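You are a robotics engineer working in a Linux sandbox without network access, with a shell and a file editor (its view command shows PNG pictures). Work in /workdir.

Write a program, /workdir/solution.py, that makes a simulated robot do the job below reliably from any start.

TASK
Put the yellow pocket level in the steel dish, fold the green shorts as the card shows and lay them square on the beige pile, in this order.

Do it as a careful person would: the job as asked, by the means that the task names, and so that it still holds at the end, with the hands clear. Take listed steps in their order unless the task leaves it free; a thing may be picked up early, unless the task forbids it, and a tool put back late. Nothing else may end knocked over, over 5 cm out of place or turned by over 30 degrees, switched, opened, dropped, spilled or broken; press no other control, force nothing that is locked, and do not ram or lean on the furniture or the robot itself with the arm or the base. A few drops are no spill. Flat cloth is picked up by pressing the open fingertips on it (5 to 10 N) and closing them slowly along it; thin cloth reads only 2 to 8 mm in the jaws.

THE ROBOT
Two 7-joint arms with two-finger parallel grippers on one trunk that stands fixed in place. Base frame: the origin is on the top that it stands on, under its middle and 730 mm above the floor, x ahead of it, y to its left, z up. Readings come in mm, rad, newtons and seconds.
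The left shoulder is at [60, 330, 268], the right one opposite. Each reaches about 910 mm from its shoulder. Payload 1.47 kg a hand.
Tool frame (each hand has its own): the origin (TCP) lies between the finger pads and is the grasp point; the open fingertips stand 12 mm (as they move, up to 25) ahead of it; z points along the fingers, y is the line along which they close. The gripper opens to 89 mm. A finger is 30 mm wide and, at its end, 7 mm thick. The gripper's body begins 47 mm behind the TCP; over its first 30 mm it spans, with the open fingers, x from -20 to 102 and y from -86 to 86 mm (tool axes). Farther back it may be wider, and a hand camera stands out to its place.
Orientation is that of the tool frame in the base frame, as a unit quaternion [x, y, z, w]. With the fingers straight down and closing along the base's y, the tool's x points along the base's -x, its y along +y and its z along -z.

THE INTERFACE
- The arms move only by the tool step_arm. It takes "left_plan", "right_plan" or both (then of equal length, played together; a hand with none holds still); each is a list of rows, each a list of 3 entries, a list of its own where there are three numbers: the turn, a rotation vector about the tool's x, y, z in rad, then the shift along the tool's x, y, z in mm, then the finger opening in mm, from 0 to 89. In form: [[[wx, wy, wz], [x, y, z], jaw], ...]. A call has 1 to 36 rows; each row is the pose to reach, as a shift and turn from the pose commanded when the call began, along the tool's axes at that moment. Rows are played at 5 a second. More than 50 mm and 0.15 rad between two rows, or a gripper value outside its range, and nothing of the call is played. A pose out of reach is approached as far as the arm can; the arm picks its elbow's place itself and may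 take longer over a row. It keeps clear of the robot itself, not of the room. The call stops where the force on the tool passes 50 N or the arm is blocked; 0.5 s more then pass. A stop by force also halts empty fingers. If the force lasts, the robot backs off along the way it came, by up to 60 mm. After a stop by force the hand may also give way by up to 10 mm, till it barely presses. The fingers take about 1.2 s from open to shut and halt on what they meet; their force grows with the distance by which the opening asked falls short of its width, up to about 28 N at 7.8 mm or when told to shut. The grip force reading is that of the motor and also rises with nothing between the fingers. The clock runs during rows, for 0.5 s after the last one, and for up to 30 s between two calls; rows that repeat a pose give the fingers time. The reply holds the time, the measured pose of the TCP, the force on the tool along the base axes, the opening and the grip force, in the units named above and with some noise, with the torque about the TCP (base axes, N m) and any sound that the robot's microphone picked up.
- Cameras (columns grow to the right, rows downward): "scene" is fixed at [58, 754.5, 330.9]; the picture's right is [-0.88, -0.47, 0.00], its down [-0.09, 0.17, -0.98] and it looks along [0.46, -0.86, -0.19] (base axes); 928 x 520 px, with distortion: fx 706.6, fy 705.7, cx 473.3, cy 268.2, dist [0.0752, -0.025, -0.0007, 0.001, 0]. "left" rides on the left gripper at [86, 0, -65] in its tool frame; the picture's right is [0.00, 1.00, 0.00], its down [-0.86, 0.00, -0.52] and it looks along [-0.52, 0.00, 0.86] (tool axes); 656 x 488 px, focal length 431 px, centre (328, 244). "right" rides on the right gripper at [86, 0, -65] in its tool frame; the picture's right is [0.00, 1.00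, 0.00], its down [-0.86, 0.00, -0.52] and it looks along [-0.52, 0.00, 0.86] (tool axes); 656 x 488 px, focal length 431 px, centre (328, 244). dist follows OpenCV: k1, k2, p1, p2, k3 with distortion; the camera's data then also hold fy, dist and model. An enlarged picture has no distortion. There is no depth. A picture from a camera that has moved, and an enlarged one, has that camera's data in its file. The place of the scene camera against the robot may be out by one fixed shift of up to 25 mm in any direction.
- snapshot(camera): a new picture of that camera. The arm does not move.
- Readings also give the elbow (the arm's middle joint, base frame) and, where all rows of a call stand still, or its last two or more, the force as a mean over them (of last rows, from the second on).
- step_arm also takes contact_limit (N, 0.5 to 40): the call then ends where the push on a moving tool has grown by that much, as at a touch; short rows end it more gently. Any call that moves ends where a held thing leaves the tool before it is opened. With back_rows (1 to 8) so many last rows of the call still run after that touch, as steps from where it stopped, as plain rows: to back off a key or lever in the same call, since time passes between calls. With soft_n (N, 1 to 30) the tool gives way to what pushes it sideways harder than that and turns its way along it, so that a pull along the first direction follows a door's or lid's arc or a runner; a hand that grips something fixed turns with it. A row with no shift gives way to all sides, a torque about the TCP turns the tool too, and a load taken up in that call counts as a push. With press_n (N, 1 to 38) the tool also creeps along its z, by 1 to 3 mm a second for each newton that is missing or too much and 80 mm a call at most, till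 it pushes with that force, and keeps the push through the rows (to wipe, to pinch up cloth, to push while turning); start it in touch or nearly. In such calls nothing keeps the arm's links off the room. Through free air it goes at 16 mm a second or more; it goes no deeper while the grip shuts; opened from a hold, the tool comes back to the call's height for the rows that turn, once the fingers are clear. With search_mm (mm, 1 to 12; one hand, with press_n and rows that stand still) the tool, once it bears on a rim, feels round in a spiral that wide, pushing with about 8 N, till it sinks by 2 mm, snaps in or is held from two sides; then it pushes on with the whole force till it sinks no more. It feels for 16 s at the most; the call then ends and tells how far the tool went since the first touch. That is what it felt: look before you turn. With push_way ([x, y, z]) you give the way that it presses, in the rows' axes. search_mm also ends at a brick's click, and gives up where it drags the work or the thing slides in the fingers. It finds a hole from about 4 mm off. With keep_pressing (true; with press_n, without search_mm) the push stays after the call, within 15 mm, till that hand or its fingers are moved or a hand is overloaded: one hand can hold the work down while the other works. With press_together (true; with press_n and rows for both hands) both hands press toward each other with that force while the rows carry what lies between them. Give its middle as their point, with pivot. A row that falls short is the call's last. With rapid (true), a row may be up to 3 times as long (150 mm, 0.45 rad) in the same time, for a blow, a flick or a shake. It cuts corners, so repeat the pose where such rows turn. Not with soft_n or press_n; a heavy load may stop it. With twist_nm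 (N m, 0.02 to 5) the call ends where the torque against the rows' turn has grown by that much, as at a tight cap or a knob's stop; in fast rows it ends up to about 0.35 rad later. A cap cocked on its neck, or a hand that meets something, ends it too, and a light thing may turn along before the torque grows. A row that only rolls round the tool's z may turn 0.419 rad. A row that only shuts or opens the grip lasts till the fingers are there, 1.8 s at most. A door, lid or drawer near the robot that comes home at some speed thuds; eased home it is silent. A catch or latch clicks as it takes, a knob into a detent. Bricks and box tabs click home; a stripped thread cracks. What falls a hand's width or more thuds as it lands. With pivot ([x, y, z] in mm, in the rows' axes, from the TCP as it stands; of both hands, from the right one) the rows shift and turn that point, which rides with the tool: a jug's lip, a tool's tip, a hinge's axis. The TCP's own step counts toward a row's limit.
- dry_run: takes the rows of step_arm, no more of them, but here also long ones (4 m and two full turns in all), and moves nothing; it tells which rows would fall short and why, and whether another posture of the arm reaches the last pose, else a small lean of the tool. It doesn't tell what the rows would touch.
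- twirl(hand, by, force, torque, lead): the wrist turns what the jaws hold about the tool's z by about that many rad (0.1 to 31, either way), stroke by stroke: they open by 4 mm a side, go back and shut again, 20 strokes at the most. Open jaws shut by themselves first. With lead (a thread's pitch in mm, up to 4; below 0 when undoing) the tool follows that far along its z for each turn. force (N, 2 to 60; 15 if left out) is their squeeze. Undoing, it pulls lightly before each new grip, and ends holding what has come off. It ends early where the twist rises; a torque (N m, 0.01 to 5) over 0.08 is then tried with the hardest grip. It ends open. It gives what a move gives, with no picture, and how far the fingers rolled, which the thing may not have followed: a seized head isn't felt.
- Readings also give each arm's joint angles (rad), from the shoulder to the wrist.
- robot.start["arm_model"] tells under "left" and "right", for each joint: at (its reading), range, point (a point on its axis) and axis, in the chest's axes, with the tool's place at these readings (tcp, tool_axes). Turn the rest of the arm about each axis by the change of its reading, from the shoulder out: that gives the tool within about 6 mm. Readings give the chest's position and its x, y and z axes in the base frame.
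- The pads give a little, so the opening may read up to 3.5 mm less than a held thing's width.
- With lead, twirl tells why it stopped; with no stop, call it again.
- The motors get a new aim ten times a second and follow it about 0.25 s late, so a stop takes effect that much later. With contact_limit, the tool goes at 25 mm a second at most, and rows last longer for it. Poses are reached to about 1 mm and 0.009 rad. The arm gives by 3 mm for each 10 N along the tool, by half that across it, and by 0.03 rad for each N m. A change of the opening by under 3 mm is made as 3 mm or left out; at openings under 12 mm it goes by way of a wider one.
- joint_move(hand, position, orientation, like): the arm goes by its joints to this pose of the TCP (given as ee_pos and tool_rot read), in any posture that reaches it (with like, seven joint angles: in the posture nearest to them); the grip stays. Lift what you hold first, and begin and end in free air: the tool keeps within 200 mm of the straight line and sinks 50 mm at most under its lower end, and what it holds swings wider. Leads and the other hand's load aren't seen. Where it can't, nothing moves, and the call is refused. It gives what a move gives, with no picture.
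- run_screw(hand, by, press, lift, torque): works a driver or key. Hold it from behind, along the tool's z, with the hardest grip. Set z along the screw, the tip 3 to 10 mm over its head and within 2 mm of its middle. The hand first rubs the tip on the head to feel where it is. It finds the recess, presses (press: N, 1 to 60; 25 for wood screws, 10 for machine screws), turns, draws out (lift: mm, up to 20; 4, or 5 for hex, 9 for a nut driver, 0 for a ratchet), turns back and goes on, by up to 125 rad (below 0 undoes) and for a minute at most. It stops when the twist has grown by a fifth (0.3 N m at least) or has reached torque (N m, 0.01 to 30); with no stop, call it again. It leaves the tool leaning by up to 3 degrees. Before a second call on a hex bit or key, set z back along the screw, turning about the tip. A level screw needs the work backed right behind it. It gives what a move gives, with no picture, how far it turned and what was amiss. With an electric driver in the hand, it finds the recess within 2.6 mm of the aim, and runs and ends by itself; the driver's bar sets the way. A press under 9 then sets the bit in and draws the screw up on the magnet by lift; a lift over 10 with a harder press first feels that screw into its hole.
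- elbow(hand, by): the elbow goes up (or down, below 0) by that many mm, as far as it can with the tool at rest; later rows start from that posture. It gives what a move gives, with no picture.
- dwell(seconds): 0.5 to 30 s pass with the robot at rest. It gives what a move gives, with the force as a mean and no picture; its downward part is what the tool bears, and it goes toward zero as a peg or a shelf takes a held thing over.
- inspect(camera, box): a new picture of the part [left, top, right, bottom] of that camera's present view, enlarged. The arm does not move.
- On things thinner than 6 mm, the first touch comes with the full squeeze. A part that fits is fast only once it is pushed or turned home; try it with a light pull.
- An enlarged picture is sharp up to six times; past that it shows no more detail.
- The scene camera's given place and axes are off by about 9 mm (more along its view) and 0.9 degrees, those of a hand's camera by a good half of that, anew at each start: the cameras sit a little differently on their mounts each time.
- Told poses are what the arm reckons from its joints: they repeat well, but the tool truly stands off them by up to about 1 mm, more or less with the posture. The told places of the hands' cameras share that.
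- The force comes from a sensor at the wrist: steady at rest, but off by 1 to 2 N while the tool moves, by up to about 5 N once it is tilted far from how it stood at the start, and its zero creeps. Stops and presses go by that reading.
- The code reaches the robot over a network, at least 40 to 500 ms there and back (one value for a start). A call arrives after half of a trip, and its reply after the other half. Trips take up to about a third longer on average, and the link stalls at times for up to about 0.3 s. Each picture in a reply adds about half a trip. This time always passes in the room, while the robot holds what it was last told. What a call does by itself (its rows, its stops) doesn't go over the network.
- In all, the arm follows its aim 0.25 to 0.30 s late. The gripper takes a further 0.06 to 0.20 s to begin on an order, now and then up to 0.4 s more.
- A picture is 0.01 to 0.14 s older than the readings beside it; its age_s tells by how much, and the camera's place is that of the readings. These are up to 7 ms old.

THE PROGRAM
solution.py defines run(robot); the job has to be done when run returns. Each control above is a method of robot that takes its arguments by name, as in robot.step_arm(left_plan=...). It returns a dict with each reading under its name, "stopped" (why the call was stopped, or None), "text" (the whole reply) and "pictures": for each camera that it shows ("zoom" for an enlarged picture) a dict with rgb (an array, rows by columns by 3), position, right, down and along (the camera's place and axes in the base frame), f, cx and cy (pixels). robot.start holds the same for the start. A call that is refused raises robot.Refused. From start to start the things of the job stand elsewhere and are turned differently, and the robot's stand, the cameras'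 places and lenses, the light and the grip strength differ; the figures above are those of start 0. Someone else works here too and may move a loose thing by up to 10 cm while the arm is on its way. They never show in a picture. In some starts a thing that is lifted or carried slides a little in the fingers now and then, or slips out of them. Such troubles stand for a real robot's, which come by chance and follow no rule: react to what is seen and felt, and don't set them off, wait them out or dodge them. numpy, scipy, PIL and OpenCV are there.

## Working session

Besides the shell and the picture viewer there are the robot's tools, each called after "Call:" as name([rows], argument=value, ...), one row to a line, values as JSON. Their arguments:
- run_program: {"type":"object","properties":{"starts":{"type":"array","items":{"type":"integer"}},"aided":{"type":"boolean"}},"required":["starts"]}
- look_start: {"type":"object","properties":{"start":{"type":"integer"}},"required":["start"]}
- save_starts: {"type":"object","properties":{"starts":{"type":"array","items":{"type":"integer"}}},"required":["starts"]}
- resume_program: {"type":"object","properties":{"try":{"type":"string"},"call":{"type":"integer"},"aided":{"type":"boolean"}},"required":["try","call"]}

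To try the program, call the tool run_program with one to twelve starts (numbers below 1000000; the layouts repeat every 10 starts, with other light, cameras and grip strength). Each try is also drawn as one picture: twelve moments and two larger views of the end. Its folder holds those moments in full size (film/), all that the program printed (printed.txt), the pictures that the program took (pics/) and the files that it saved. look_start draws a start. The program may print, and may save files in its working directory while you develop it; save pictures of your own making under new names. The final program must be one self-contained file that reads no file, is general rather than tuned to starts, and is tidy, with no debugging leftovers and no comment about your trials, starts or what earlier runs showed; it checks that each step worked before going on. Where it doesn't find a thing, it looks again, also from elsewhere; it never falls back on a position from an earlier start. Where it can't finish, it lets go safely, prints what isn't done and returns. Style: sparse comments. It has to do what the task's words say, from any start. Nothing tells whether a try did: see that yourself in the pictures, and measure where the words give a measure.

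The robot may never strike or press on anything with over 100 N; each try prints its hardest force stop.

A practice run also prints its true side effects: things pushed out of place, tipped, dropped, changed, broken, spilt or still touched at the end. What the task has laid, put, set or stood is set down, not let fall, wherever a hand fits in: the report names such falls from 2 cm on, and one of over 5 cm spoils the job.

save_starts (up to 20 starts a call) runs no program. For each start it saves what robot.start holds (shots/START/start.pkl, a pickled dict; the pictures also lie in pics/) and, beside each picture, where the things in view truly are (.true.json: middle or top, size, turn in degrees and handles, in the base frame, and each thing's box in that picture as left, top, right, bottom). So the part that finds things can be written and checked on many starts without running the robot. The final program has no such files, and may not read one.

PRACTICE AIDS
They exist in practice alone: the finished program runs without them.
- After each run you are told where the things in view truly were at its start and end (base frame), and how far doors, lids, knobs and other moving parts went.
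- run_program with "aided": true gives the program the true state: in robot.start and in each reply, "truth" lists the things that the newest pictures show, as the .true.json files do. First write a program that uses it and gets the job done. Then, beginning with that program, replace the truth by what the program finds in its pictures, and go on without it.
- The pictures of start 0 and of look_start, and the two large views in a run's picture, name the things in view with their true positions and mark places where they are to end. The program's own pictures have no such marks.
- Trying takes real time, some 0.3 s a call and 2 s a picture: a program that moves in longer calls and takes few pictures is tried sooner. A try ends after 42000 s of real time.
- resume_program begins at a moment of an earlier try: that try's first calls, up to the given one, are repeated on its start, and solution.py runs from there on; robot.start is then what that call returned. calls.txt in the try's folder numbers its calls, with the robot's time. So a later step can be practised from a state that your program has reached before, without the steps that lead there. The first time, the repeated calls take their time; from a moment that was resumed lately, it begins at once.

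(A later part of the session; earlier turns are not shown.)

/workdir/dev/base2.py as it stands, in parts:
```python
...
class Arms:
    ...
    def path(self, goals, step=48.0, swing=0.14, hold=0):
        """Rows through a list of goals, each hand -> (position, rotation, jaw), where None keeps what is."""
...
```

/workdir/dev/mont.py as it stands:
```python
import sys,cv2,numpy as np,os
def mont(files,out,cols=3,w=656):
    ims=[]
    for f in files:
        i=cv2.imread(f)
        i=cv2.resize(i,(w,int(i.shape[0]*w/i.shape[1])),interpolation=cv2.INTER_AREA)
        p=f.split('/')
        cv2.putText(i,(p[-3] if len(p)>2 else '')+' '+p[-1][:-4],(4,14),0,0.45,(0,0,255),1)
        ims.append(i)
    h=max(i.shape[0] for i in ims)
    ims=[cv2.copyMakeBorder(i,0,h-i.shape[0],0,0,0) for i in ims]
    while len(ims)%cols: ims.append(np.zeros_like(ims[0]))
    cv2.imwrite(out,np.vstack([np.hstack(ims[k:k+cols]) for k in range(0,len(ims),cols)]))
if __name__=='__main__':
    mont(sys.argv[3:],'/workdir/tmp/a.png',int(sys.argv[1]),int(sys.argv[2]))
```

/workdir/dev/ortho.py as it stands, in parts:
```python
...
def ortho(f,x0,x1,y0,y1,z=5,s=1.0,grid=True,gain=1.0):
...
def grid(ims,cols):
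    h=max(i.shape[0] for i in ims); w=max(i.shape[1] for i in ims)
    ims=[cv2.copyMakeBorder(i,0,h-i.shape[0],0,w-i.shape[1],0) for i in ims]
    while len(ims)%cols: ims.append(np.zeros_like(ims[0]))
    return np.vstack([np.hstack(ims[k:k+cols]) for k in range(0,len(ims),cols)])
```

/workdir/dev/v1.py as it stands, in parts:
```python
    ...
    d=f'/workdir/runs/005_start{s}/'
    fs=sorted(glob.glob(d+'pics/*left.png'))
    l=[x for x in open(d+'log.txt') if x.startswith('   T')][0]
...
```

Call:
run_program(starts=[6,16,26,36,46,56,66,76,86,96,106,116], aided=true)

```text
start 6: the program ran to its end; ended at 88 s after 45 calls; force stops 0; side effects: none; picture: runs/013_start6/film.png
truly, at the start (base frame, mm): yellow pocket level middle [276.0, -66.0, 16.0], turned -144.0 degrees; steel dish top [323.0, -267.0, 4.0], turned -109.0 degrees; green work shorts middle [302.0, 158.0, 27.0], its own corners (two of the hem, then the upper outer ends) [[271.0, 183.0, 1.0], [240.0, 81.0, 1.0], [432.0, 109.0, 2.0], [342.0, 224.0, 1.0]], the middle of its top edge [396.0, 256.0, 1.0], 24% lying open; steel dish middle [323.0, -267.0, 10.0], turned -109.0 degrees
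truly, at the end (base frame, mm): yellow pocket level middle [322.0, -266.0, 20.0], turned 161.0 degrees; steel dish top [323.0, -267.0, 4.0], turned -109.0 degrees; green work shorts middle [404.0, -186.0, 25.0], its own corners (two of the hem, then the upper outer ends) [[326.0, -78.0, 2.0], [162.0, -144.0, 4.0], [552.0, -257.0, 15.0], [501.0, -234.0, 22.0]], the middle of its top edge [442.0, -194.0, 40.0], 26% lying open; steel dish middle [323.0, -267.0, 10.0], turned -109.0 degrees

start 16: the program ran to its end; ended at 135 s after 69 calls; force stops 0; side effects: none; picture: runs/013_start16/film.png
truly, at the start (base frame, mm): yellow pocket level middle [276.0, -66.0, 16.0], turned -144.0 degrees; steel dish top [323.0, -267.0, 4.0], turned -109.0 degrees; green work shorts middle [302.0, 158.0, 27.0], its own corners (two of the hem, then the upper outer ends) [[271.0, 183.0, 1.0], [240.0, 81.0, 1.0], [432.0, 109.0, 2.0], [342.0, 224.0, 1.0]], the middle of its top edge [396.0, 256.0, 1.0], 24% lying open; steel dish middle [323.0, -267.0, 10.0], turned -109.0 degrees; folding card middle [570.0, 542.0, 130.0], turned -92.0 degrees
truly, at the end (base frame, mm): yellow pocket level middle [322.0, -268.0, 20.0], turned 161.0 degrees; steel dish top [322.0, -268.0, 4.0], turned -108.0 degrees; green work shorts middle [155.0, 617.0, 49.0], its own corners (two of the hem, then the upper outer ends) [[305.0, 605.0, 46.0], [104.0, 407.0, 20.0], [300.0, 587.0, 35.0], [117.0, 580.0, 60.0]], the middle of its top edge [128.0, 587.0, 56.0], 29% lying open; steel dish middle [322.0, -268.0, 10.0], turned -108.0 degrees; folded beige shorts middle [182.0, 597.0, 24.0], turned -98.0 degrees

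start 26: the program ran to its end; ended at 96 s after 50 calls; force stops 0; side effects: none; picture: runs/013_start26/film.png
truly, at the start (base frame, mm): yellow pocket level middle [276.0, -66.0, 16.0], turned -144.0 degrees; steel dish top [323.0, -267.0, 4.0], turned -109.0 degrees; green work shorts middle [302.0, 158.0, 27.0], its own corners (two of the hem, then the upper outer ends) [[271.0, 183.0, 1.0], [240.0, 81.0, 1.0], [432.0, 109.0, 2.0], [342.0, 224.0, 1.0]], the middle of its top edge [396.0, 256.0, 1.0], 24% lying open; steel dish middle [323.0, -267.0, 10.0], turned -109.0 degrees; folding card middle [570.0, 542.0, 130.0], turned -92.0 degrees
truly, at the end (base frame, mm): yellow pocket level middle [322.0, -268.0, 20.0], turned 161.0 degrees; steel dish top [323.0, -267.0, 4.0], turned -109.0 degrees; green work shorts middle [323.0, -163.0, 17.0], its own corners (two of the hem, then the upper outer ends) [[102.0, -136.0, 23.0], [89.0, -203.0, 6.0], [496.0, -219.0, 21.0], [505.0, -147.0, 4.0]], the middle of its top edge [418.0, -98.0, 5.0], 35% lying open

start 36: the program ran to its end; ended at 131 s after 66 calls; force stops 0; side effects: work shorts is still touched; picture: runs/013_start36/film.png
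truly, at the start (base frame, mm): yellow pocket level middle [276.0, -66.0, 16.0], turned -144.0 degrees; steel dish top [323.0, -267.0, 4.0], turned -109.0 degrees; green work shorts middle [302.0, 158.0, 27.0], its own corners (two of the hem, then the upper outer ends) [[271.0, 183.0, 1.0], [240.0, 81.0, 1.0], [432.0, 109.0, 2.0], [342.0, 224.0, 1.0]], the middle of its top edge [396.0, 256.0, 1.0], 24% lying open; steel dish middle [323.0, -267.0, 10.0], turned -109.0 degrees
truly, at the end (base frame, mm): yellow pocket level middle [323.0, -267.0, 20.0], turned 160.0 degrees; steel dish top [323.0, -267.0, 4.0], turned -109.0 degrees; green work shorts middle [228.0, 589.0, 40.0], its own corners (two of the hem, then the upper outer ends) [[294.0, 742.0, 30.0], [193.0, 379.0, 2.0], [394.0, 493.0, 22.0], [287.0, 634.0, 45.0]], the middle of its top edge [310.0, 555.0, 1.0], 42% lying open; steel dish middle [323.0, -267.0, 10.0], turned -109.0 degrees; folded beige shorts middle [182.0, 597.0, 24.0], turned -98.0 degrees

start 46: the program ran to its end; ended at 99 s after 53 calls; force stops 0; side effects: none; picture: runs/013_start46/film.png
truly, at the start (base frame, mm): yellow pocket level middle [276.0, -66.0, 16.0], turned -144.0 degrees; steel dish top [323.0, -267.0, 4.0], turned -109.0 degrees; green work shorts middle [302.0, 158.0, 27.0], its own corners (two of the hem, then the upper outer ends) [[271.0, 183.0, 1.0], [240.0, 81.0, 1.0], [432.0, 109.0, 2.0], [342.0, 224.0, 1.0]], the middle of its top edge [396.0, 256.0, 1.0], 24% lying open; steel dish middle [323.0, -267.0, 10.0], turned -109.0 degrees; folding card middle [570.0, 542.0, 130.0], turned -92.0 degrees
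truly, at the end (base frame, mm): yellow pocket level middle [325.0, -268.0, 20.0], turned 161.0 degrees; steel dish top [323.0, -267.0, 4.0], turned -109.0 degrees; green work shorts middle [331.0, -194.0, 21.0], its own corners (two of the hem, then the upper outer ends) [[79.0, -187.0, 2.0], [140.0, -232.0, 5.0], [564.0, -235.0, 6.0], [508.0, -142.0, 2.0]], the middle of its top edge [564.0, -169.0, 20.0], 29% lying open; steel dish middle [323.0, -267.0, 10.0], turned -109.0 degrees

start 56: the program ran to its end; ended at 139 s after 65 calls; force stops 0; side effects: none; picture: runs/013_start56/film.png
truly, at the start (base frame, mm): yellow pocket level middle [276.0, -66.0, 16.0], turned -144.0 degrees; steel dish top [323.0, -267.0, 4.0], turned -109.0 degrees; green work shorts middle [302.0, 158.0, 27.0], its own corners (two of the hem, then the upper outer ends) [[271.0, 183.0, 1.0], [240.0, 81.0, 1.0], [432.0, 109.0, 2.0], [342.0, 224.0, 1.0]], the middle of its top edge [396.0, 256.0, 1.0], 24% lying open; folding card middle [570.0, 542.0, 130.0], turned -92.0 degrees; steel dish middle [323.0, -267.0, 10.0], turned -109.0 degrees
truly, at the end (base frame, mm): yellow pocket level middle [323.0, -267.0, 20.0], turned 161.0 degrees; steel dish top [323.0, -267.0, 4.0], turned -109.0 degrees; green work shorts middle [134.0, 639.0, 48.0], its own corners (two of the hem, then the upper outer ends) [[127.0, 587.0, 38.0], [136.0, 588.0, 35.0], [272.0, 533.0, 64.0], [245.0, 497.0, 34.0]], the middle of its top edge [174.0, 628.0, 54.0], 27% lying open; steel dish middle [323.0, -267.0, 10.0], turned -109.0 degrees; folded beige shorts middle [182.0, 597.0, 24.0], turned -98.0 degrees

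start 66: the program ran to its end; ended at 97 s after 45 calls; force stops 0; side effects: none; picture: runs/013_start66/film.png
truly, at the start (base frame, mm): yellow pocket level middle [276.0, -66.0, 16.0], turned -144.0 degrees; steel dish top [323.0, -267.0, 4.0], turned -109.0 degrees; green work shorts middle [302.0, 158.0, 27.0], its own corners (two of the hem, then the upper outer ends) [[271.0, 183.0, 1.0], [240.0, 81.0, 1.0], [432.0, 109.0, 2.0], [342.0, 224.0, 1.0]], the middle of its top edge [396.0, 256.0, 1.0], 24% lying open; steel dish middle [323.0, -267.0, 10.0], turned -109.0 degrees
truly, at the end (base frame, mm): yellow pocket level middle [323.0, -267.0, 20.0], turned 161.0 degrees; steel dish top [323.0, -267.0, 4.0], turned -109.0 degrees; green work shorts middle [402.0, -183.0, 20.0], its own corners (two of the hem, then the upper outer ends) [[140.0, -165.0, 7.0], [199.0, -195.0, 5.0], [597.0, -211.0, 4.0], [559.0, -156.0, 14.0]], the middle of its top edge [459.0, -221.0, 24.0], 29% lying open; steel dish middle [323.0, -267.0, 10.0], turned -109.0 degrees

start 76: the program ran to its end; ended at 162 s after 84 calls; force stops 0; side effects: none; picture: runs/013_start76/film.png
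truly, at the start (base frame, mm): yellow pocket level middle [276.0, -66.0, 16.0], turned -144.0 degrees; steel dish top [323.0, -267.0, 4.0], turned -109.0 degrees; green work shorts middle [302.0, 158.0, 27.0], its own corners (two of the hem, then the upper outer ends) [[271.0, 183.0, 1.0], [240.0, 81.0, 1.0], [432.0, 109.0, 2.0], [342.0, 224.0, 1.0]], the middle of its top edge [396.0, 256.0, 1.0], 24% lying open; steel dish middle [323.0, -267.0, 10.0], turned -109.0 degrees; folding card middle [570.0, 542.0, 130.0], turned -92.0 degrees
truly, at the end (base frame, mm): yellow pocket level middle [323.0, -267.0, 20.0], turned 161.0 degrees; steel dish top [323.0, -267.0, 4.0], turned -109.0 degrees; green work shorts middle [168.0, 625.0, 46.0], its own corners (two of the hem, then the upper outer ends) [[331.0, 690.0, 39.0], [63.0, 443.0, 5.0], [321.0, 551.0, 45.0], [263.0, 678.0, 62.0]], the middle of its top edge [261.0, 584.0, 67.0], 36% lying open; steel dish middle [323.0, -267.0, 10.0], turned -109.0 degrees; folded beige shorts middle [182.0, 597.0, 24.0], turned -98.0 degrees

start 86: the program ran to its end; ended at 93 s after 51 calls; force stops 0; side effects: none; picture: runs/013_start86/film.png
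truly, at the start (base frame, mm): yellow pocket level middle [276.0, -66.0, 16.0], turned -144.0 degrees; green work shorts middle [302.0, 158.0, 27.0], its own corners (two of the hem, then the upper outer ends) [[271.0, 183.0, 1.0], [240.0, 81.0, 1.0], [432.0, 109.0, 2.0], [342.0, 224.0, 1.0]], the middle of its top edge [396.0, 256.0, 1.0], 24% lying open; steel dish middle [323.0, -267.0, 10.0], turned -109.0 degrees
truly, at the end (base frame, mm): yellow pocket level middle [322.0, -270.0, 20.0], turned 160.0 degrees; steel dish top [323.0, -267.0, 4.0], turned -109.0 degrees; green work shorts middle [274.0, -185.0, 20.0], its own corners (two of the hem, then the upper outer ends) [[46.0, -186.0, 1.0], [98.0, -154.0, 35.0], [531.0, -237.0, 4.0], [369.0, -235.0, 24.0]], the middle of its top edge [445.0, -217.0, 2.0], 31% lying open

start 96: the program ran to its end; ended at 129 s after 57 calls; force stops 0; side effects: none; picture: runs/013_start96/film.png
truly, at the start (base frame, mm): yellow pocket level middle [276.0, -66.0, 16.0], turned -144.0 degrees; steel dish top [323.0, -267.0, 4.0], turned -109.0 degrees; green work shorts middle [302.0, 158.0, 27.0], its own corners (two of the hem, then the upper outer ends) [[271.0, 183.0, 1.0], [240.0, 81.0, 1.0], [432.0, 109.0, 2.0], [342.0, 224.0, 1.0]], the middle of its top edge [396.0, 256.0, 1.0], 24% lying open; steel dish middle [323.0, -267.0, 10.0], turned -109.0 degrees; folding card middle [570.0, 542.0, 130.0], turned -92.0 degrees
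truly, at the end (base frame, mm): yellow pocket level middle [324.0, -267.0, 20.0], turned 161.0 degrees; steel dish top [323.0, -267.0, 4.0], turned -109.0 degrees; green work shorts middle [388.0, 66.0, 15.0], its own corners (two of the hem, then the upper outer ends) [[155.0, 6.0, 2.0], [160.0, 29.0, 11.0], [570.0, 3.0, 6.0], [517.0, 25.0, 31.0]], the middle of its top edge [462.0, 84.0, 6.0], 38% lying open; steel dish middle [323.0, -267.0, 10.0], turned -109.0 degrees

start 106: the program ran to its end; ended at 100 s after 46 calls; force stops 0; side effects: none; picture: runs/013_start106/film.png
truly, at the start (base frame, mm): yellow pocket level middle [276.0, -66.0, 16.0], turned -144.0 degrees; steel dish top [323.0, -267.0, 4.0], turned -109.0 degrees; green work shorts middle [302.0, 158.0, 27.0], its own corners (two of the hem, then the upper outer ends) [[271.0, 183.0, 1.0], [240.0, 81.0, 1.0], [432.0, 109.0, 2.0], [342.0, 224.0, 1.0]], the middle of its top edge [396.0, 256.0, 1.0], 24% lying open; folding card middle [570.0, 542.0, 130.0], turned -92.0 degrees; steel dish middle [323.0, -267.0, 10.0], turned -109.0 degrees
truly, at the end (base frame, mm): yellow pocket level middle [322.0, -267.0, 20.0], turned 161.0 degrees; steel dish top [323.0, -267.0, 4.0], turned -109.0 degrees; green work shorts middle [381.0, 60.0, 15.0], its own corners (two of the hem, then the upper outer ends) [[129.0, -5.0, 2.0], [191.0, -5.0, 10.0], [594.0, 24.0, 6.0], [547.0, 7.0, 8.0]], the middle of its top edge [492.0, 88.0, 16.0], 38% lying open; steel dish middle [323.0, -267.0, 10.0], turned -109.0 degrees

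start 116: the program ran to its end; ended at 92 s after 45 calls; force stops 0; side effects: none; picture: runs/013_start116/film.png
truly, at the start (base frame, mm): yellow pocket level middle [276.0, -66.0, 16.0], turned -144.0 degrees; steel dish top [323.0, -267.0, 4.0], turned -109.0 degrees; green work shorts middle [302.0, 158.0, 27.0], its own corners (two of the hem, then the upper outer ends) [[271.0, 183.0, 1.0], [240.0, 81.0, 1.0], [432.0, 109.0, 2.0], [342.0, 224.0, 1.0]], the middle of its top edge [396.0, 256.0, 1.0], 24% lying open; steel dish middle [323.0, -267.0, 10.0], turned -109.0 degrees; folding card middle [570.0, 542.0, 130.0], turned -92.0 degrees
truly, at the end (base frame, mm): yellow pocket level middle [322.0, -266.0, 20.0], turned 161.0 degrees; steel dish top [323.0, -267.0, 4.0], turned -109.0 degrees; green work shorts middle [414.0, 71.0, 19.0], its own corners (two of the hem, then the upper outer ends) [[157.0, 109.0, 32.0], [224.0, 53.0, 8.0], [589.0, 1.0, 1.0], [570.0, 2.0, 2.0]], the middle of its top edge [494.0, 45.0, 18.0], 30% lying open; steel dish middle [323.0, -267.0, 10.0], turned -109.0 degrees
```

```bash
cd /workdir/runs; for s in 6 16 26 36 46 56 66 76 86 96 106 116; do echo "== $s"; grep -E "variant|!!|stopped|refused|miss|pinched|^up|hung|span|grips|T [BCE] " 013_start$s/log.txt | sed -E 's/real=[0-9]+ //; s/\| ([lr]) \[[^]]*\] gap/\1/g; s/ own .* top/ top/; s/; the commanded pose is now the measured one//; s/t=[0-9.]+ //' | cut -c1-120; done
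```

```text
== 6
variant 0 kind 1 C 85 7 0 D 80 10 25 E 75 0
pinched l 88.8 F [0.0, -0.3, 0.0] r 4.8 F [-0.9, 0.1, 6.5]
up l 88.8 F [0.2, -0.4, 0.0] r 5.2 F [-0.1, 0.3, -2.1]
pinched l 4.8 F [-1.0, 0.7, 7.4] r 4.8 F [0.2, 0.9, 0.1]
hung l 4.0 F [0.2, -14.9, -2.1] r 4.8 F [0.6, 14.8, -0.3]
   T B c [395.0, 121.0, 15.0] top 63.0 open 0.56
C grips [539.  96.] [244. 104.]
pinched l 5.2 F [0.2, 0.4, 5.9] r 10.1 F [-0.5, -0.3, 7.5]
hung C l 5.2 F [0.5, -0.2, -0.9] r 8.8 F [-1.0, -0.1, -1.8]
span 315 l 5.2 F [1.1, -0.2, -1.1] r 8.8 F [-0.8, 0.1, -1.4]
span 327 l 5.2 F [2.1, -0.2, -0.8] r 8.8 F [-2.3, 0.5, -1.0]
   !! left hand : row 2 (row 2: the arm would meet the other arm; short by 6.0 mm and 0.0 rad)
   !! left hand : row 6 (row 6: the arm would meet the other arm; short by 25.0 mm and 0.0 rad)
   T C c [404.0, -186.0, 25.0] top 88.0 open 0.26
D grips [ 292.  -154.1] [ 292. -229.]
== 16
variant 1 kind 2 C 85 7 0 D 50 7 20 E 75 35
pinched l 88.8 F [0.0, 0.0, 0.1] r 6.7 F [-0.6, 1.4, 7.1]
up l 88.8 F [-0.1, 0.0, 0.2] r 3.6 F [-0.4, 0.1, -2.1]
pinched l 7.7 F [0.7, -1.6, 6.5] r 3.6 F [0.0, 2.6, -0.5]
   stopped: stopped in row 13 (left hand): the held thing left the tool
hung l 0.5 F [0.0, 0.1, 0.1] r 3.1 F [-0.2, -0.3, -2.2]
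span 268 l 0.5 F [0.0, 0.1, -0.1] r 3.1 F [-0.2, 0.1, -2.8]
span 286 l 0.5 F [0.0, 0.0, 0.2] r 3.1 F [-0.3, 0.2, -2.6]
span 304 l 0.5 F [-0.1, 0.0, 0.2] r 3.1 F [-0.2, 0.5, -2.6]
span 322 l 0.5 F [-0.1, 0.1, 0.2] r 3.1 F [-0.1, 0.3, -2.8]
span 330 l 0.5 F [0.0, 0.0, 0.1] r 3.1 F [-0.2, 0.3, -2.4]
   T B c [264.0, -83.0, 18.0] top 66.0 open 0.36
C grips [ 545. -108.] [102. -92.]
   stopped: stopped in row 4 (right hand): the held thing left the tool
pinched l 54.0 F [0.0, 0.5, 3.7] r 54.0 F [-0.1, 0.1, -0.3]
hung C l 0.0 F [0.0, 0.0, 0.3] r 0.0 F [-0.2, 0.0, -0.2]
span 462 l 0.0 F [-0.1, 0.1, 0.1] r 0.0 F [-0.4, 0.0, -0.2]
span 474 l 0.0 F [0.0, 0.0, 0.2] r 0.0 F [-0.2, 0.2, -0.3]
   !! left hand : row 2 (row 2: the arm would meet the other arm; short by 36.0 mm and 0.0 rad)
   stopped: stopped in row 7 (left hand): the arm was blocked (arm near the other arm)
   refused it found no way there; nothing moved
   T C c [262.0, -83.0, 17.0] top 64.0 open 0.36
D grips [268.   -7.3] [ 268.  -180.7]
pinched l 6.7 F [0.7, -0.2, 6.5] r 6.0 F [0.2, -1.1, 7.7]
hung D l 6.0 F [-0.2, 0.0, -1.5] r 4.3 F [-0.2, 0.0, -1.0]
span 188 l 6.0 F [-0.2, -3.1, -1.2] r 4.3 F [0.1, 3.1, -1.1]
   T E c [155.0, 617.0, 49.0] top 88.0 open 0.29
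== 26
variant 2 kind 3 C 85 7 0 D 80 7 20 E 105 35
pinched l 88.8 F [0.5, 0.0, -0.2] r 6.4 F [-0.7, 1.3, 7.6]
up l 88.8 F [0.4, 0.1, -0.2] r 4.8 F [0.0, -0.2, -1.8]
pinched l 3.1 F [-3.4, -3.8, 6.2] r 4.8 F [3.1, 4.2, -0.2]
   stopped: stopped in row 15 (right hand): the held thing left the tool
hung l 2.8 F [0.1, 0.7, -2.3] r 0.0 F [0.1, -0.1, 0.3]
span 268 l 2.8 F [0.7, 0.4, -2.4] r 0.0 F [0.0, -0.3, 0.1]
span 286 l 2.8 F [0.3, -0.3, -2.6] r 0.0 F [0.3, -0.2, 0.1]
span 304 l 2.8 F [0.8, -0.2, -2.8] r 0.0 F [0.1, -0.3, 0.4]
span 322 l 2.8 F [0.6, 0.2, -2.2] r 0.0 F [0.0, -0.7, 0.4]
span 330 l 2.8 F [0.3, 0.2, -2.4] r 0.0 F [-0.1, -0.3, 0.2]
   T B c [284.0, 217.0, 19.0] top 79.0 open 0.41
C grips [543. 197.] [118. 212.]
pinched l 12.0 F [0.6, 0.8, 6.6] r 3.6 F [-1.4, -0.7, 8.2]
hung C l 10.9 F [1.4, 0.4, -1.7] r 3.1 F [-0.5, -0.1, -0.4]
span 441 l 10.9 F [2.0, 0.2, -1.9] r 3.1 F [-1.4, 0.0, -0.4]
span 448 l 10.9 F [2.8, -0.1, -1.5] r 3.1 F [-2.3, -0.1, -0.7]
   !! left hand : row 2 (row 2: the arm would meet the other arm; short by 18.0 mm and 0.0 rad)
   !! left hand : row 7 (row 7: the arm would meet the other arm; short by 25.0 mm and 0.0 rad)
   stopped: stopped in row 7 (left hand): the arm was blocked (hand on the other arm)
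   refused it found no way there; nothing moved
   T C c [323.0, -163.0, 17.0] top 48.0 open 0.35
D grips [290. -74.] [ 290. -232.]
== 36
variant 3 kind 1 C 60 7 35 D 50 10 28 E 75 35
pinched l 88.8 F [0.2, -0.1, -0.2] r 3.3 F [1.3, 0.5, 6.8]
up l 88.8 F [0.1, 0.1, -0.1] r 3.0 F [0.0, 0.0, -2.5]
pinched l 6.7 F [1.0, -0.6, 6.7] r 3.0 F [0.2, 0.7, -0.2]
hung l 5.9 F [-0.8, -11.0, -2.2] r 3.0 F [0.9, 10.8, -0.6]
   T B c [432.0, 133.0, 17.0] top 62.0 open 0.38
C grips [533.  69.] [262. 254.]
pinched l 6.7 F [0.0, -1.1, 7.2] r 3.3 F [-0.9, -0.6, 7.5]
hung C l 6.7 F [0.9, 0.0, -1.0] r 3.0 F [-0.3, 0.2, -1.3]
span 344 l 6.7 F [1.5, 0.0, -1.2] r 3.0 F [-1.4, 0.3, -1.2]
span 351 l 6.7 F [2.2, 0.0, -1.3] r 3.0 F [-1.9, 0.0, -1.3]
span 356 l 6.7 F [2.5, -0.2, -1.8] r 3.0 F [-2.4, 0.6, -1.0]
   T C c [429.0, -2.0, 17.0] top 66.0 open 0.48
D grips [354. 144.] [ 354.  -167.8]
pinched l 4.1 F [-0.9, -1.0, 10.1] r 2.2 F [1.7, -0.3, 9.7]
hung D l 3.7 F [0.1, -0.5, -1.8] r 2.2 F [0.1, 0.1, -0.7]
span 326 l 3.7 F [0.1, -0.6, -1.8] r 2.2 F [0.1, 0.6, -0.8]
span 333 l 3.7 F [0.2, -0.7, -1.9] r 2.2 F [0.0, 0.8, -0.8]
   T E c [228.0, 589.0, 40.0] top 80.0 open 0.42
== 46
variant 4 kind 2 C 60 7 35 D 50 7 20 E 105 35
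   stopped: stopped in row 3 (right hand): the held thing left the tool
pinched l 88.8 F [0.2, 0.5, -0.4] r 8.4 F [-0.5, 0.2, 7.0]
up l 88.8 F [0.1, 0.5, -0.1] r 3.1 F [0.1, 0.2, -1.7]
pinched l 7.6 F [-2.6, -5.5, 5.8] r 3.1 F [2.5, 5.5, -0.4]
hung l 7.3 F [0.1, -3.4, -2.0] r 3.1 F [-0.3, 3.6, -1.1]
   T B c [339.0, 91.0, 11.0] top 53.0 open 0.69
C grips [539.  86.] [160.  95.]
pinched l 5.9 F [-0.2, 1.1, 7.3] r 7.6 F [-0.5, -0.1, 6.7]
hung C l 5.3 F [0.8, 0.2, -1.9] r 6.7 F [-0.5, 0.2, -1.0]
span 398 l 5.3 F [1.9, 0.1, -2.0] r 6.7 F [-1.8, 0.2, -0.7]
span 405 l 5.3 F [2.6, 0.0, -1.6] r 6.7 F [-2.8, 0.3, -0.6]
   !! left hand : row 2 (row 2: the arm would meet the other arm; short by 3.0 mm and 0.0 rad)
   !! left hand : row 4 (row 4: the arm would meet the other arm; short by 9.0 mm and 0.0 rad)
   T C c [331.0, -194.0, 21.0] top 69.0 open 0.29
D grips [ 298. -120.] [ 298. -240.]
== 56
variant 5 kind 3 C 60 7 35 D 80 7 20 E 75 0
pinched l 88.8 F [0.2, -0.1, -0.4] r 3.6 F [-1.2, 1.0, 7.0]
up l 88.8 F [0.2, 0.1, -0.4] r 3.1 F [-0.2, 0.0, -2.1]
pinched l 7.6 F [-1.7, -2.6, 8.0] r 3.1 F [0.4, 1.6, 0.0]
hung l 6.3 F [0.0, -4.9, -2.3] r 3.1 F [0.2, 4.5, -0.6]
   T B c [407.0, 128.0, 14.0] top 49.0 open 0.52
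C grips [553.  86.] [224. 135.]
pinched l 6.3 F [-1.0, 0.1, 7.5] r 6.3 F [-0.2, -0.3, 6.7]
hung C l 4.8 F [0.8, 0.1, -1.5] r 5.2 F [-0.4, 0.0, -1.5]
span 350 l 4.8 F [1.3, -0.2, -1.5] r 5.2 F [-0.9, 0.0, -1.4]
span 357 l 4.8 F [1.7, 0.3, -1.7] r 5.2 F [-1.2, 0.1, -1.5]
span 362 l 4.8 F [1.6, -0.4, -1.3] r 5.2 F [-1.1, 0.1, -1.4]
   T C c [407.0, 66.0, 17.0] top 53.0 open 0.37
D grips [342. 136.] [342. -38.]
pinched l 12.4 F [0.7, -1.3, 8.3] r 6.7 F [0.3, -0.4, 9.3]
hung D l 11.1 F [0.5, -0.5, -1.9] r 5.2 F [0.0, 0.1, -1.3]
span 189 l 11.1 F [0.4, -2.5, -1.9] r 5.2 F [-0.1, 2.1, -1.6]
   T E c [134.0, 639.0, 48.0] top 86.0 open 0.27
== 66
variant 6 kind 1 C 85 10 35 D 50 10 28 E 105 35
pinched l 88.7 F [0.1, -0.1, -0.1] r 9.5 F [-1.0, 0.0, 6.4]
up l 88.7 F [0.0, -0.2, -0.2] r 3.1 F [-0.1, 0.0, -1.8]
pinched l 7.1 F [-1.1, 1.1, 7.2] r 3.7 F [0.1, 0.6, 0.0]
hung l 6.5 F [-0.1, -2.8, -2.1] r 3.7 F [-0.1, 2.6, -0.7]
   T B c [397.0, 123.0, 14.0] top 70.0 open 0.53
C grips [537. 104.] [254. 145.]
pinched l 11.6 F [-1.1, -0.1, 11.0] r 10.9 F [-1.5, 0.0, 11.1]
hung C l 8.5 F [0.4, 0.1, -1.1] r 8.8 F [-0.7, -0.2, -0.9]
span 302 l 8.5 F [1.7, 0.1, -1.3] r 8.8 F [-1.8, -0.2, -0.6]
span 309 l 8.5 F [3.3, 0.2, -1.4] r 8.8 F [-3.4, -0.2, -0.7]
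   !! left hand : row 2 (row 2: the arm would meet the other arm; short by 6.0 mm and 0.0 rad)
   !! left hand : row 7 (row 7: the arm would meet the other arm; short by 29.0 mm and 0.0 rad)
   T C c [402.0, -183.0, 20.0] top 64.0 open 0.29
D grips [ 340. -118.] [ 340. -238.]
== 76
variant 7 kind 2 C 85 10 35 D 80 10 25 E 75 0
   stopped: stopped in row 7 (right hand): the held thing left the tool
   stopped: stopped in row 5 (right hand): the held thing left the tool
pinched l 88.8 F [0.4, 0.2, -0.1] r 7.2 F [1.3, 0.5, 6.8]
up l 88.8 F [0.2, 0.0, -0.1] r 6.0 F [0.1, 0.0, -1.7]
pinched l 3.6 F [-0.5, -0.1, 6.3] r 6.0 F [0.5, 1.6, 0.0]
hung l 3.2 F [0.1, -0.3, -1.3] r 6.0 F [0.1, 0.4, -1.2]
span 268 l 3.2 F [0.1, -0.2, -1.0] r 6.0 F [0.1, 0.3, -1.1]
span 286 l 3.2 F [-0.3, -3.2, -0.6] r 6.4 F [0.2, 3.5, -1.1]
   T B c [358.0, 62.0, 13.0] top 45.0 open 0.62
C grips [539.  65.] [192.  83.]
pinched l 7.2 F [0.0, -0.9, 9.5] r 6.8 F [-0.4, -0.9, 10.2]
hung C l 6.4 F [0.9, 0.2, -1.2] r 6.4 F [-0.7, 0.1, -0.8]
span 366 l 6.4 F [1.1, -0.2, -1.4] r 6.4 F [-1.2, 0.0, -1.0]
span 373 l 6.4 F [1.3, -0.1, -1.3] r 6.4 F [-1.2, 0.0, -1.0]
span 378 l 6.4 F [1.6, -0.1, -1.0] r 6.4 F [-1.5, -0.1, -0.9]
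   T C c [367.0, 3.0, 15.0] top 52.0 open 0.52
D grips [320. 109.] [ 320. -151.]
pinched l 10.4 F [-0.2, -0.1, 10.7] r 6.0 F [0.7, -0.5, 9.1]
hung D l 9.6 F [-0.1, -0.2, -2.0] r 5.6 F [-0.2, -0.1, -0.5]
span 273 l 9.6 F [0.1, -0.8, -2.1] r 5.6 F [0.0, 0.4, -0.5]
span 280 l 9.6 F [0.0, -1.1, -1.9] r 5.6 F [-0.2, 1.0, -0.4]
   T E c [168.0, 625.0, 46.0] top 86.0 open 0.36
== 86
variant 8 kind 3 C 85 10 35 D 80 7 20 E 75 35
pinched l 88.9 F [-0.2, 0.0, -0.6] r 3.9 F [-0.8, 0.3, 7.5]
up l 88.9 F [-0.2, 0.2, -0.2] r 3.6 F [-0.2, -0.1, -1.9]
   !! left hand : row 7 (row 7: the arm would meet the other arm; short by 27.0 mm and 0.07 rad)
   !! left hand : row 1 (row 1: the arm would meet the other arm; short by 36.0 mm and 0.035 rad)
pinched l 0.0 F [0.0, -0.4, 0.0] r 3.6 F [0.0, 0.8, 0.1]
hung l 0.0 F [-0.4, 0.1, -0.2] r 3.6 F [0.0, 0.3, -1.7]
span 268 l 0.0 F [-0.1, 0.0, -0.4] r 3.6 F [0.0, 0.0, -2.2]
span 286 l 0.0 F [0.1, -0.2, -0.2] r 3.6 F [-0.3, -0.2, -2.2]
span 304 l 0.0 F [0.0, -0.2, 0.1] r 3.6 F [0.0, 0.0, -2.4]
span 322 l 0.0 F [0.3, -0.2, 0.4] r 3.6 F [-0.1, -0.1, -1.9]
span 330 l 0.0 F [0.2, -0.1, -0.2] r 3.6 F [-0.2, -0.1, -2.1]
   T B c [293.0, -91.0, 18.0] top 64.0 open 0.41
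C grips [ 549. -106.] [ 130. -102.]
pinched l 11.7 F [1.0, -0.9, 9.7] r 4.4 F [-0.4, -1.7, 9.4]
hung C l 8.1 F [1.3, 0.2, -1.3] r 3.9 F [-1.0, -0.1, -1.1]
span 425 l 8.1 F [1.7, 0.0, -1.5] r 3.9 F [-1.5, -0.1, -1.0]
span 432 l 8.1 F [2.1, 0.2, -1.1] r 3.9 F [-1.8, 0.1, -0.8]
span 439 l 8.1 F [2.7, 0.3, -1.6] r 3.9 F [-2.6, -0.1, -0.9]
   !! left hand : row 2 (row 2: the arm would meet the other arm; short by 27.0 mm and 0.0 rad)
   !! left hand : row 7 (row 7: the arm would meet the other arm; short by 13.0 mm and 0.0 rad)
   stopped: stopped in row 7 (left hand): the arm was blocked (arm near the other arm)
   refused it found no way there; nothing moved
   T C c [274.0, -185.0, 20.0] top 64.0 open 0.31
D grips [ 262.  -132.7] [ 262.  -265.3]
== 96
variant 9 kind 1 C 60 10 0 D 50 10 28 E 75 0
pinched l 88.9 F [0.1, 0.0, -0.1] r 3.6 F [0.4, 0.8, 7.1]
up l 88.9 F [0.0, 0.1, 0.0] r 3.1 F [-0.1, -0.2, -2.1]
pinched l 6.5 F [-0.9, 0.2, 7.0] r 3.1 F [-0.2, 0.6, -0.4]
hung l 3.9 F [0.2, -0.4, -1.5] r 3.1 F [-0.2, 0.2, -0.9]
span 268 l 3.9 F [0.2, -0.7, -1.5] r 3.1 F [0.0, 0.6, -1.2]
span 286 l 3.9 F [-0.1, -1.9, -1.8] r 3.1 F [0.1, 1.8, -1.1]
span 293 l 3.9 F [0.1, -2.5, -1.6] r 3.1 F [0.0, 2.7, -1.1]
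   T B c [414.0, 108.0, 13.0] top 51.0 open 0.58
C grips [565.  75.] [272. 115.]
pinched l 6.8 F [0.5, 0.5, 10.8] r 8.1 F [-1.0, 0.3, 9.1]
hung C l 5.2 F [0.3, 0.2, -1.4] r 7.3 F [-0.2, 0.2, -1.5]
span 313 l 5.2 F [1.0, 0.2, -1.3] r 7.3 F [-1.0, 0.1, -1.5]
span 320 l 5.2 F [1.6, 0.3, -1.6] r 7.3 F [-1.6, 0.1, -1.2]
span 325 l 5.2 F [2.1, 0.1, -1.2] r 7.3 F [-2.3, 0.2, -1.1]
   T C c [388.0, 66.0, 15.0] top 55.0 open 0.38
D grips [314. 130.] [314. -18.]
== 106
variant 10 kind 2 C 60 10 0 D 80 10 25 E 75 35
pinched l 88.8 F [-0.1, -0.1, 0.1] r 8.4 F [0.5, 1.5, 7.8]
up l 88.8 F [-0.3, -0.2, 0.1] r 4.4 F [0.0, 0.1, -2.0]
pinched l 6.0 F [-0.3, -4.5, 7.4] r 4.4 F [0.8, 3.8, 0.1]
hung l 4.4 F [-0.9, -25.0, -2.3] r 4.8 F [0.6, 25.1, -0.5]
   T B c [375.0, 122.0, 13.0] top 51.0 open 0.59
C grips [541.  89.] [212. 133.]
pinched l 4.0 F [0.0, 1.0, 9.5] r 7.2 F [0.0, 0.3, 9.9]
hung C l 4.0 F [0.1, -0.4, -1.5] r 6.0 F [-0.6, 0.0, -1.0]
span 351 l 4.0 F [0.8, -0.3, -1.5] r 6.0 F [-1.3, 0.1, -0.9]
span 358 l 4.0 F [0.9, -0.4, -1.2] r 6.0 F [-1.7, -0.1, -1.0]
span 363 l 4.0 F [1.2, -0.3, -1.5] r 6.0 F [-2.3, 0.1, -1.1]
   T C c [381.0, 60.0, 15.0] top 51.0 open 0.38
D grips [318. 133.] [318. -17.]
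== 116
variant 11 kind 3 C 60 10 0 D 50 7 20 E 105 35
pinched l 88.9 F [0.1, 0.1, -0.1] r 6.8 F [-1.4, 1.5, 7.2]
up l 88.9 F [0.1, 0.1, 0.0] r 4.0 F [-0.4, 0.1, -1.6]
pinched l 8.4 F [-0.4, -2.2, 8.6] r 4.4 F [0.7, 2.9, 0.0]
hung l 6.4 F [-0.3, -5.5, -2.2] r 3.5 F [0.4, 5.4, -0.7]
   T B c [435.0, 144.0, 16.0] top 58.0 open 0.43
C grips [557.  84.] [256. 175.]
pinched l 3.5 F [-0.4, 0.2, 11.4] r 10.8 F [-0.7, 1.0, 10.4]
hung C l 3.5 F [0.3, 0.3, -1.0] r 6.4 F [-0.3, 0.1, -1.3]
span 328 l 3.5 F [0.7, 0.3, -1.1] r 6.4 F [-0.4, -0.1, -1.4]
span 340 l 3.5 F [0.9, 0.3, -1.2] r 6.4 F [-1.0, -0.2, -1.3]
   T C c [414.0, 71.0, 19.0] top 70.0 open 0.3
D grips [352. 134.] [352.   4.]
```

```bash
cd /workdir/runs; python3 ../dev/mont.py 4 480 $(for s in 6 16 26 36 46 56 66 76 86 96 106 116; do echo ./013_start$s/./B.png; done)
```

```text
(no output)
```

View /workdir/tmp/a.png

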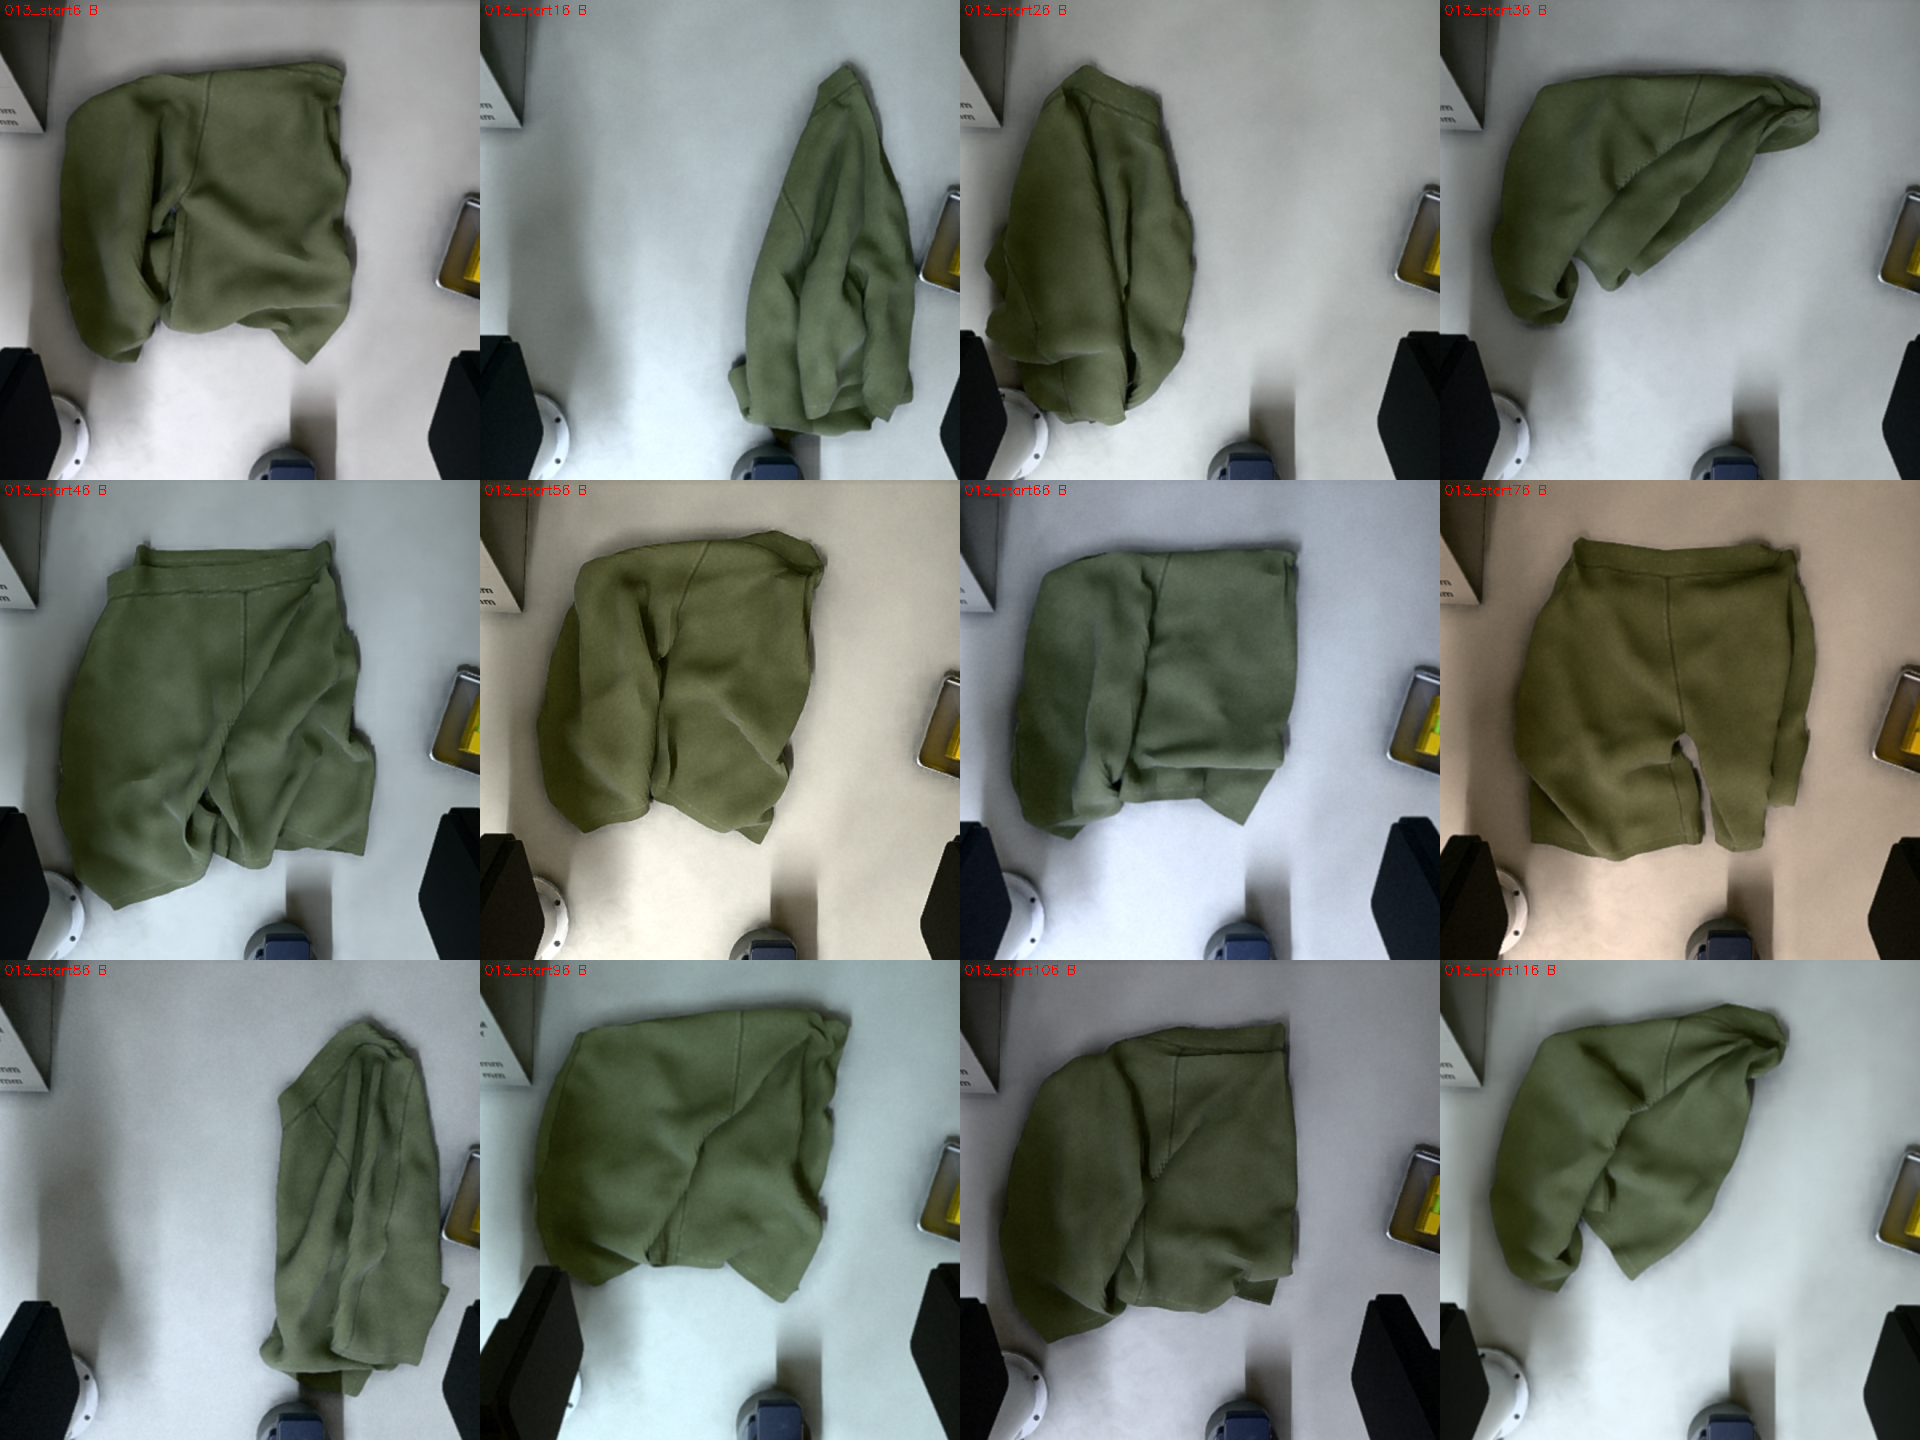

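```bash
cd /workdir; cat > tmp/o.py <<'E'
import sys,glob,re; sys.path.insert(0,'dev')
from ortho import *
ims=[]
for s in range(6,117,10):
    r='runs/013_start%d/'%s
    log=open(r+'log.txt').read().split('\n')
    i=[k for k,l in enumerate(log) if l.startswith('W2')][0]
    nums=[float(x) for x in re.findall(r'-?\d+\.?\d*',log[i][2:])]
    own=eval(re.search(r'own (\[\[.*\]\])',log[i-1]).group(1))
    f=sorted(f for f in glob.glob(r+'pics/*left.png') if '000' not in f)[0]
    S=0.95
    im=ortho(f,130,600,-170,330,z=8,s=S,gain=1.5)
    px=lambda p:(int((330-p[1])*S),int((600-p[0])*S))
    cv2.circle(im,px(nums[0:2]),4,(0,0,255),1); cv2.circle(im,px(nums[4:6]),3,(255,0,0),-1)
    for k,o in enumerate(own): cv2.putText(im,'%d:%d'%(k,o[2]),px(o),0,0.4,(0,255,255),1); cv2.circle(im,px(o),2,(0,255,255),-1)
    ims.append(im)
cv2.imwrite('tmp/a.png',grid(ims,4))
E
python3 tmp/o.py
```

```text
(no output)
```

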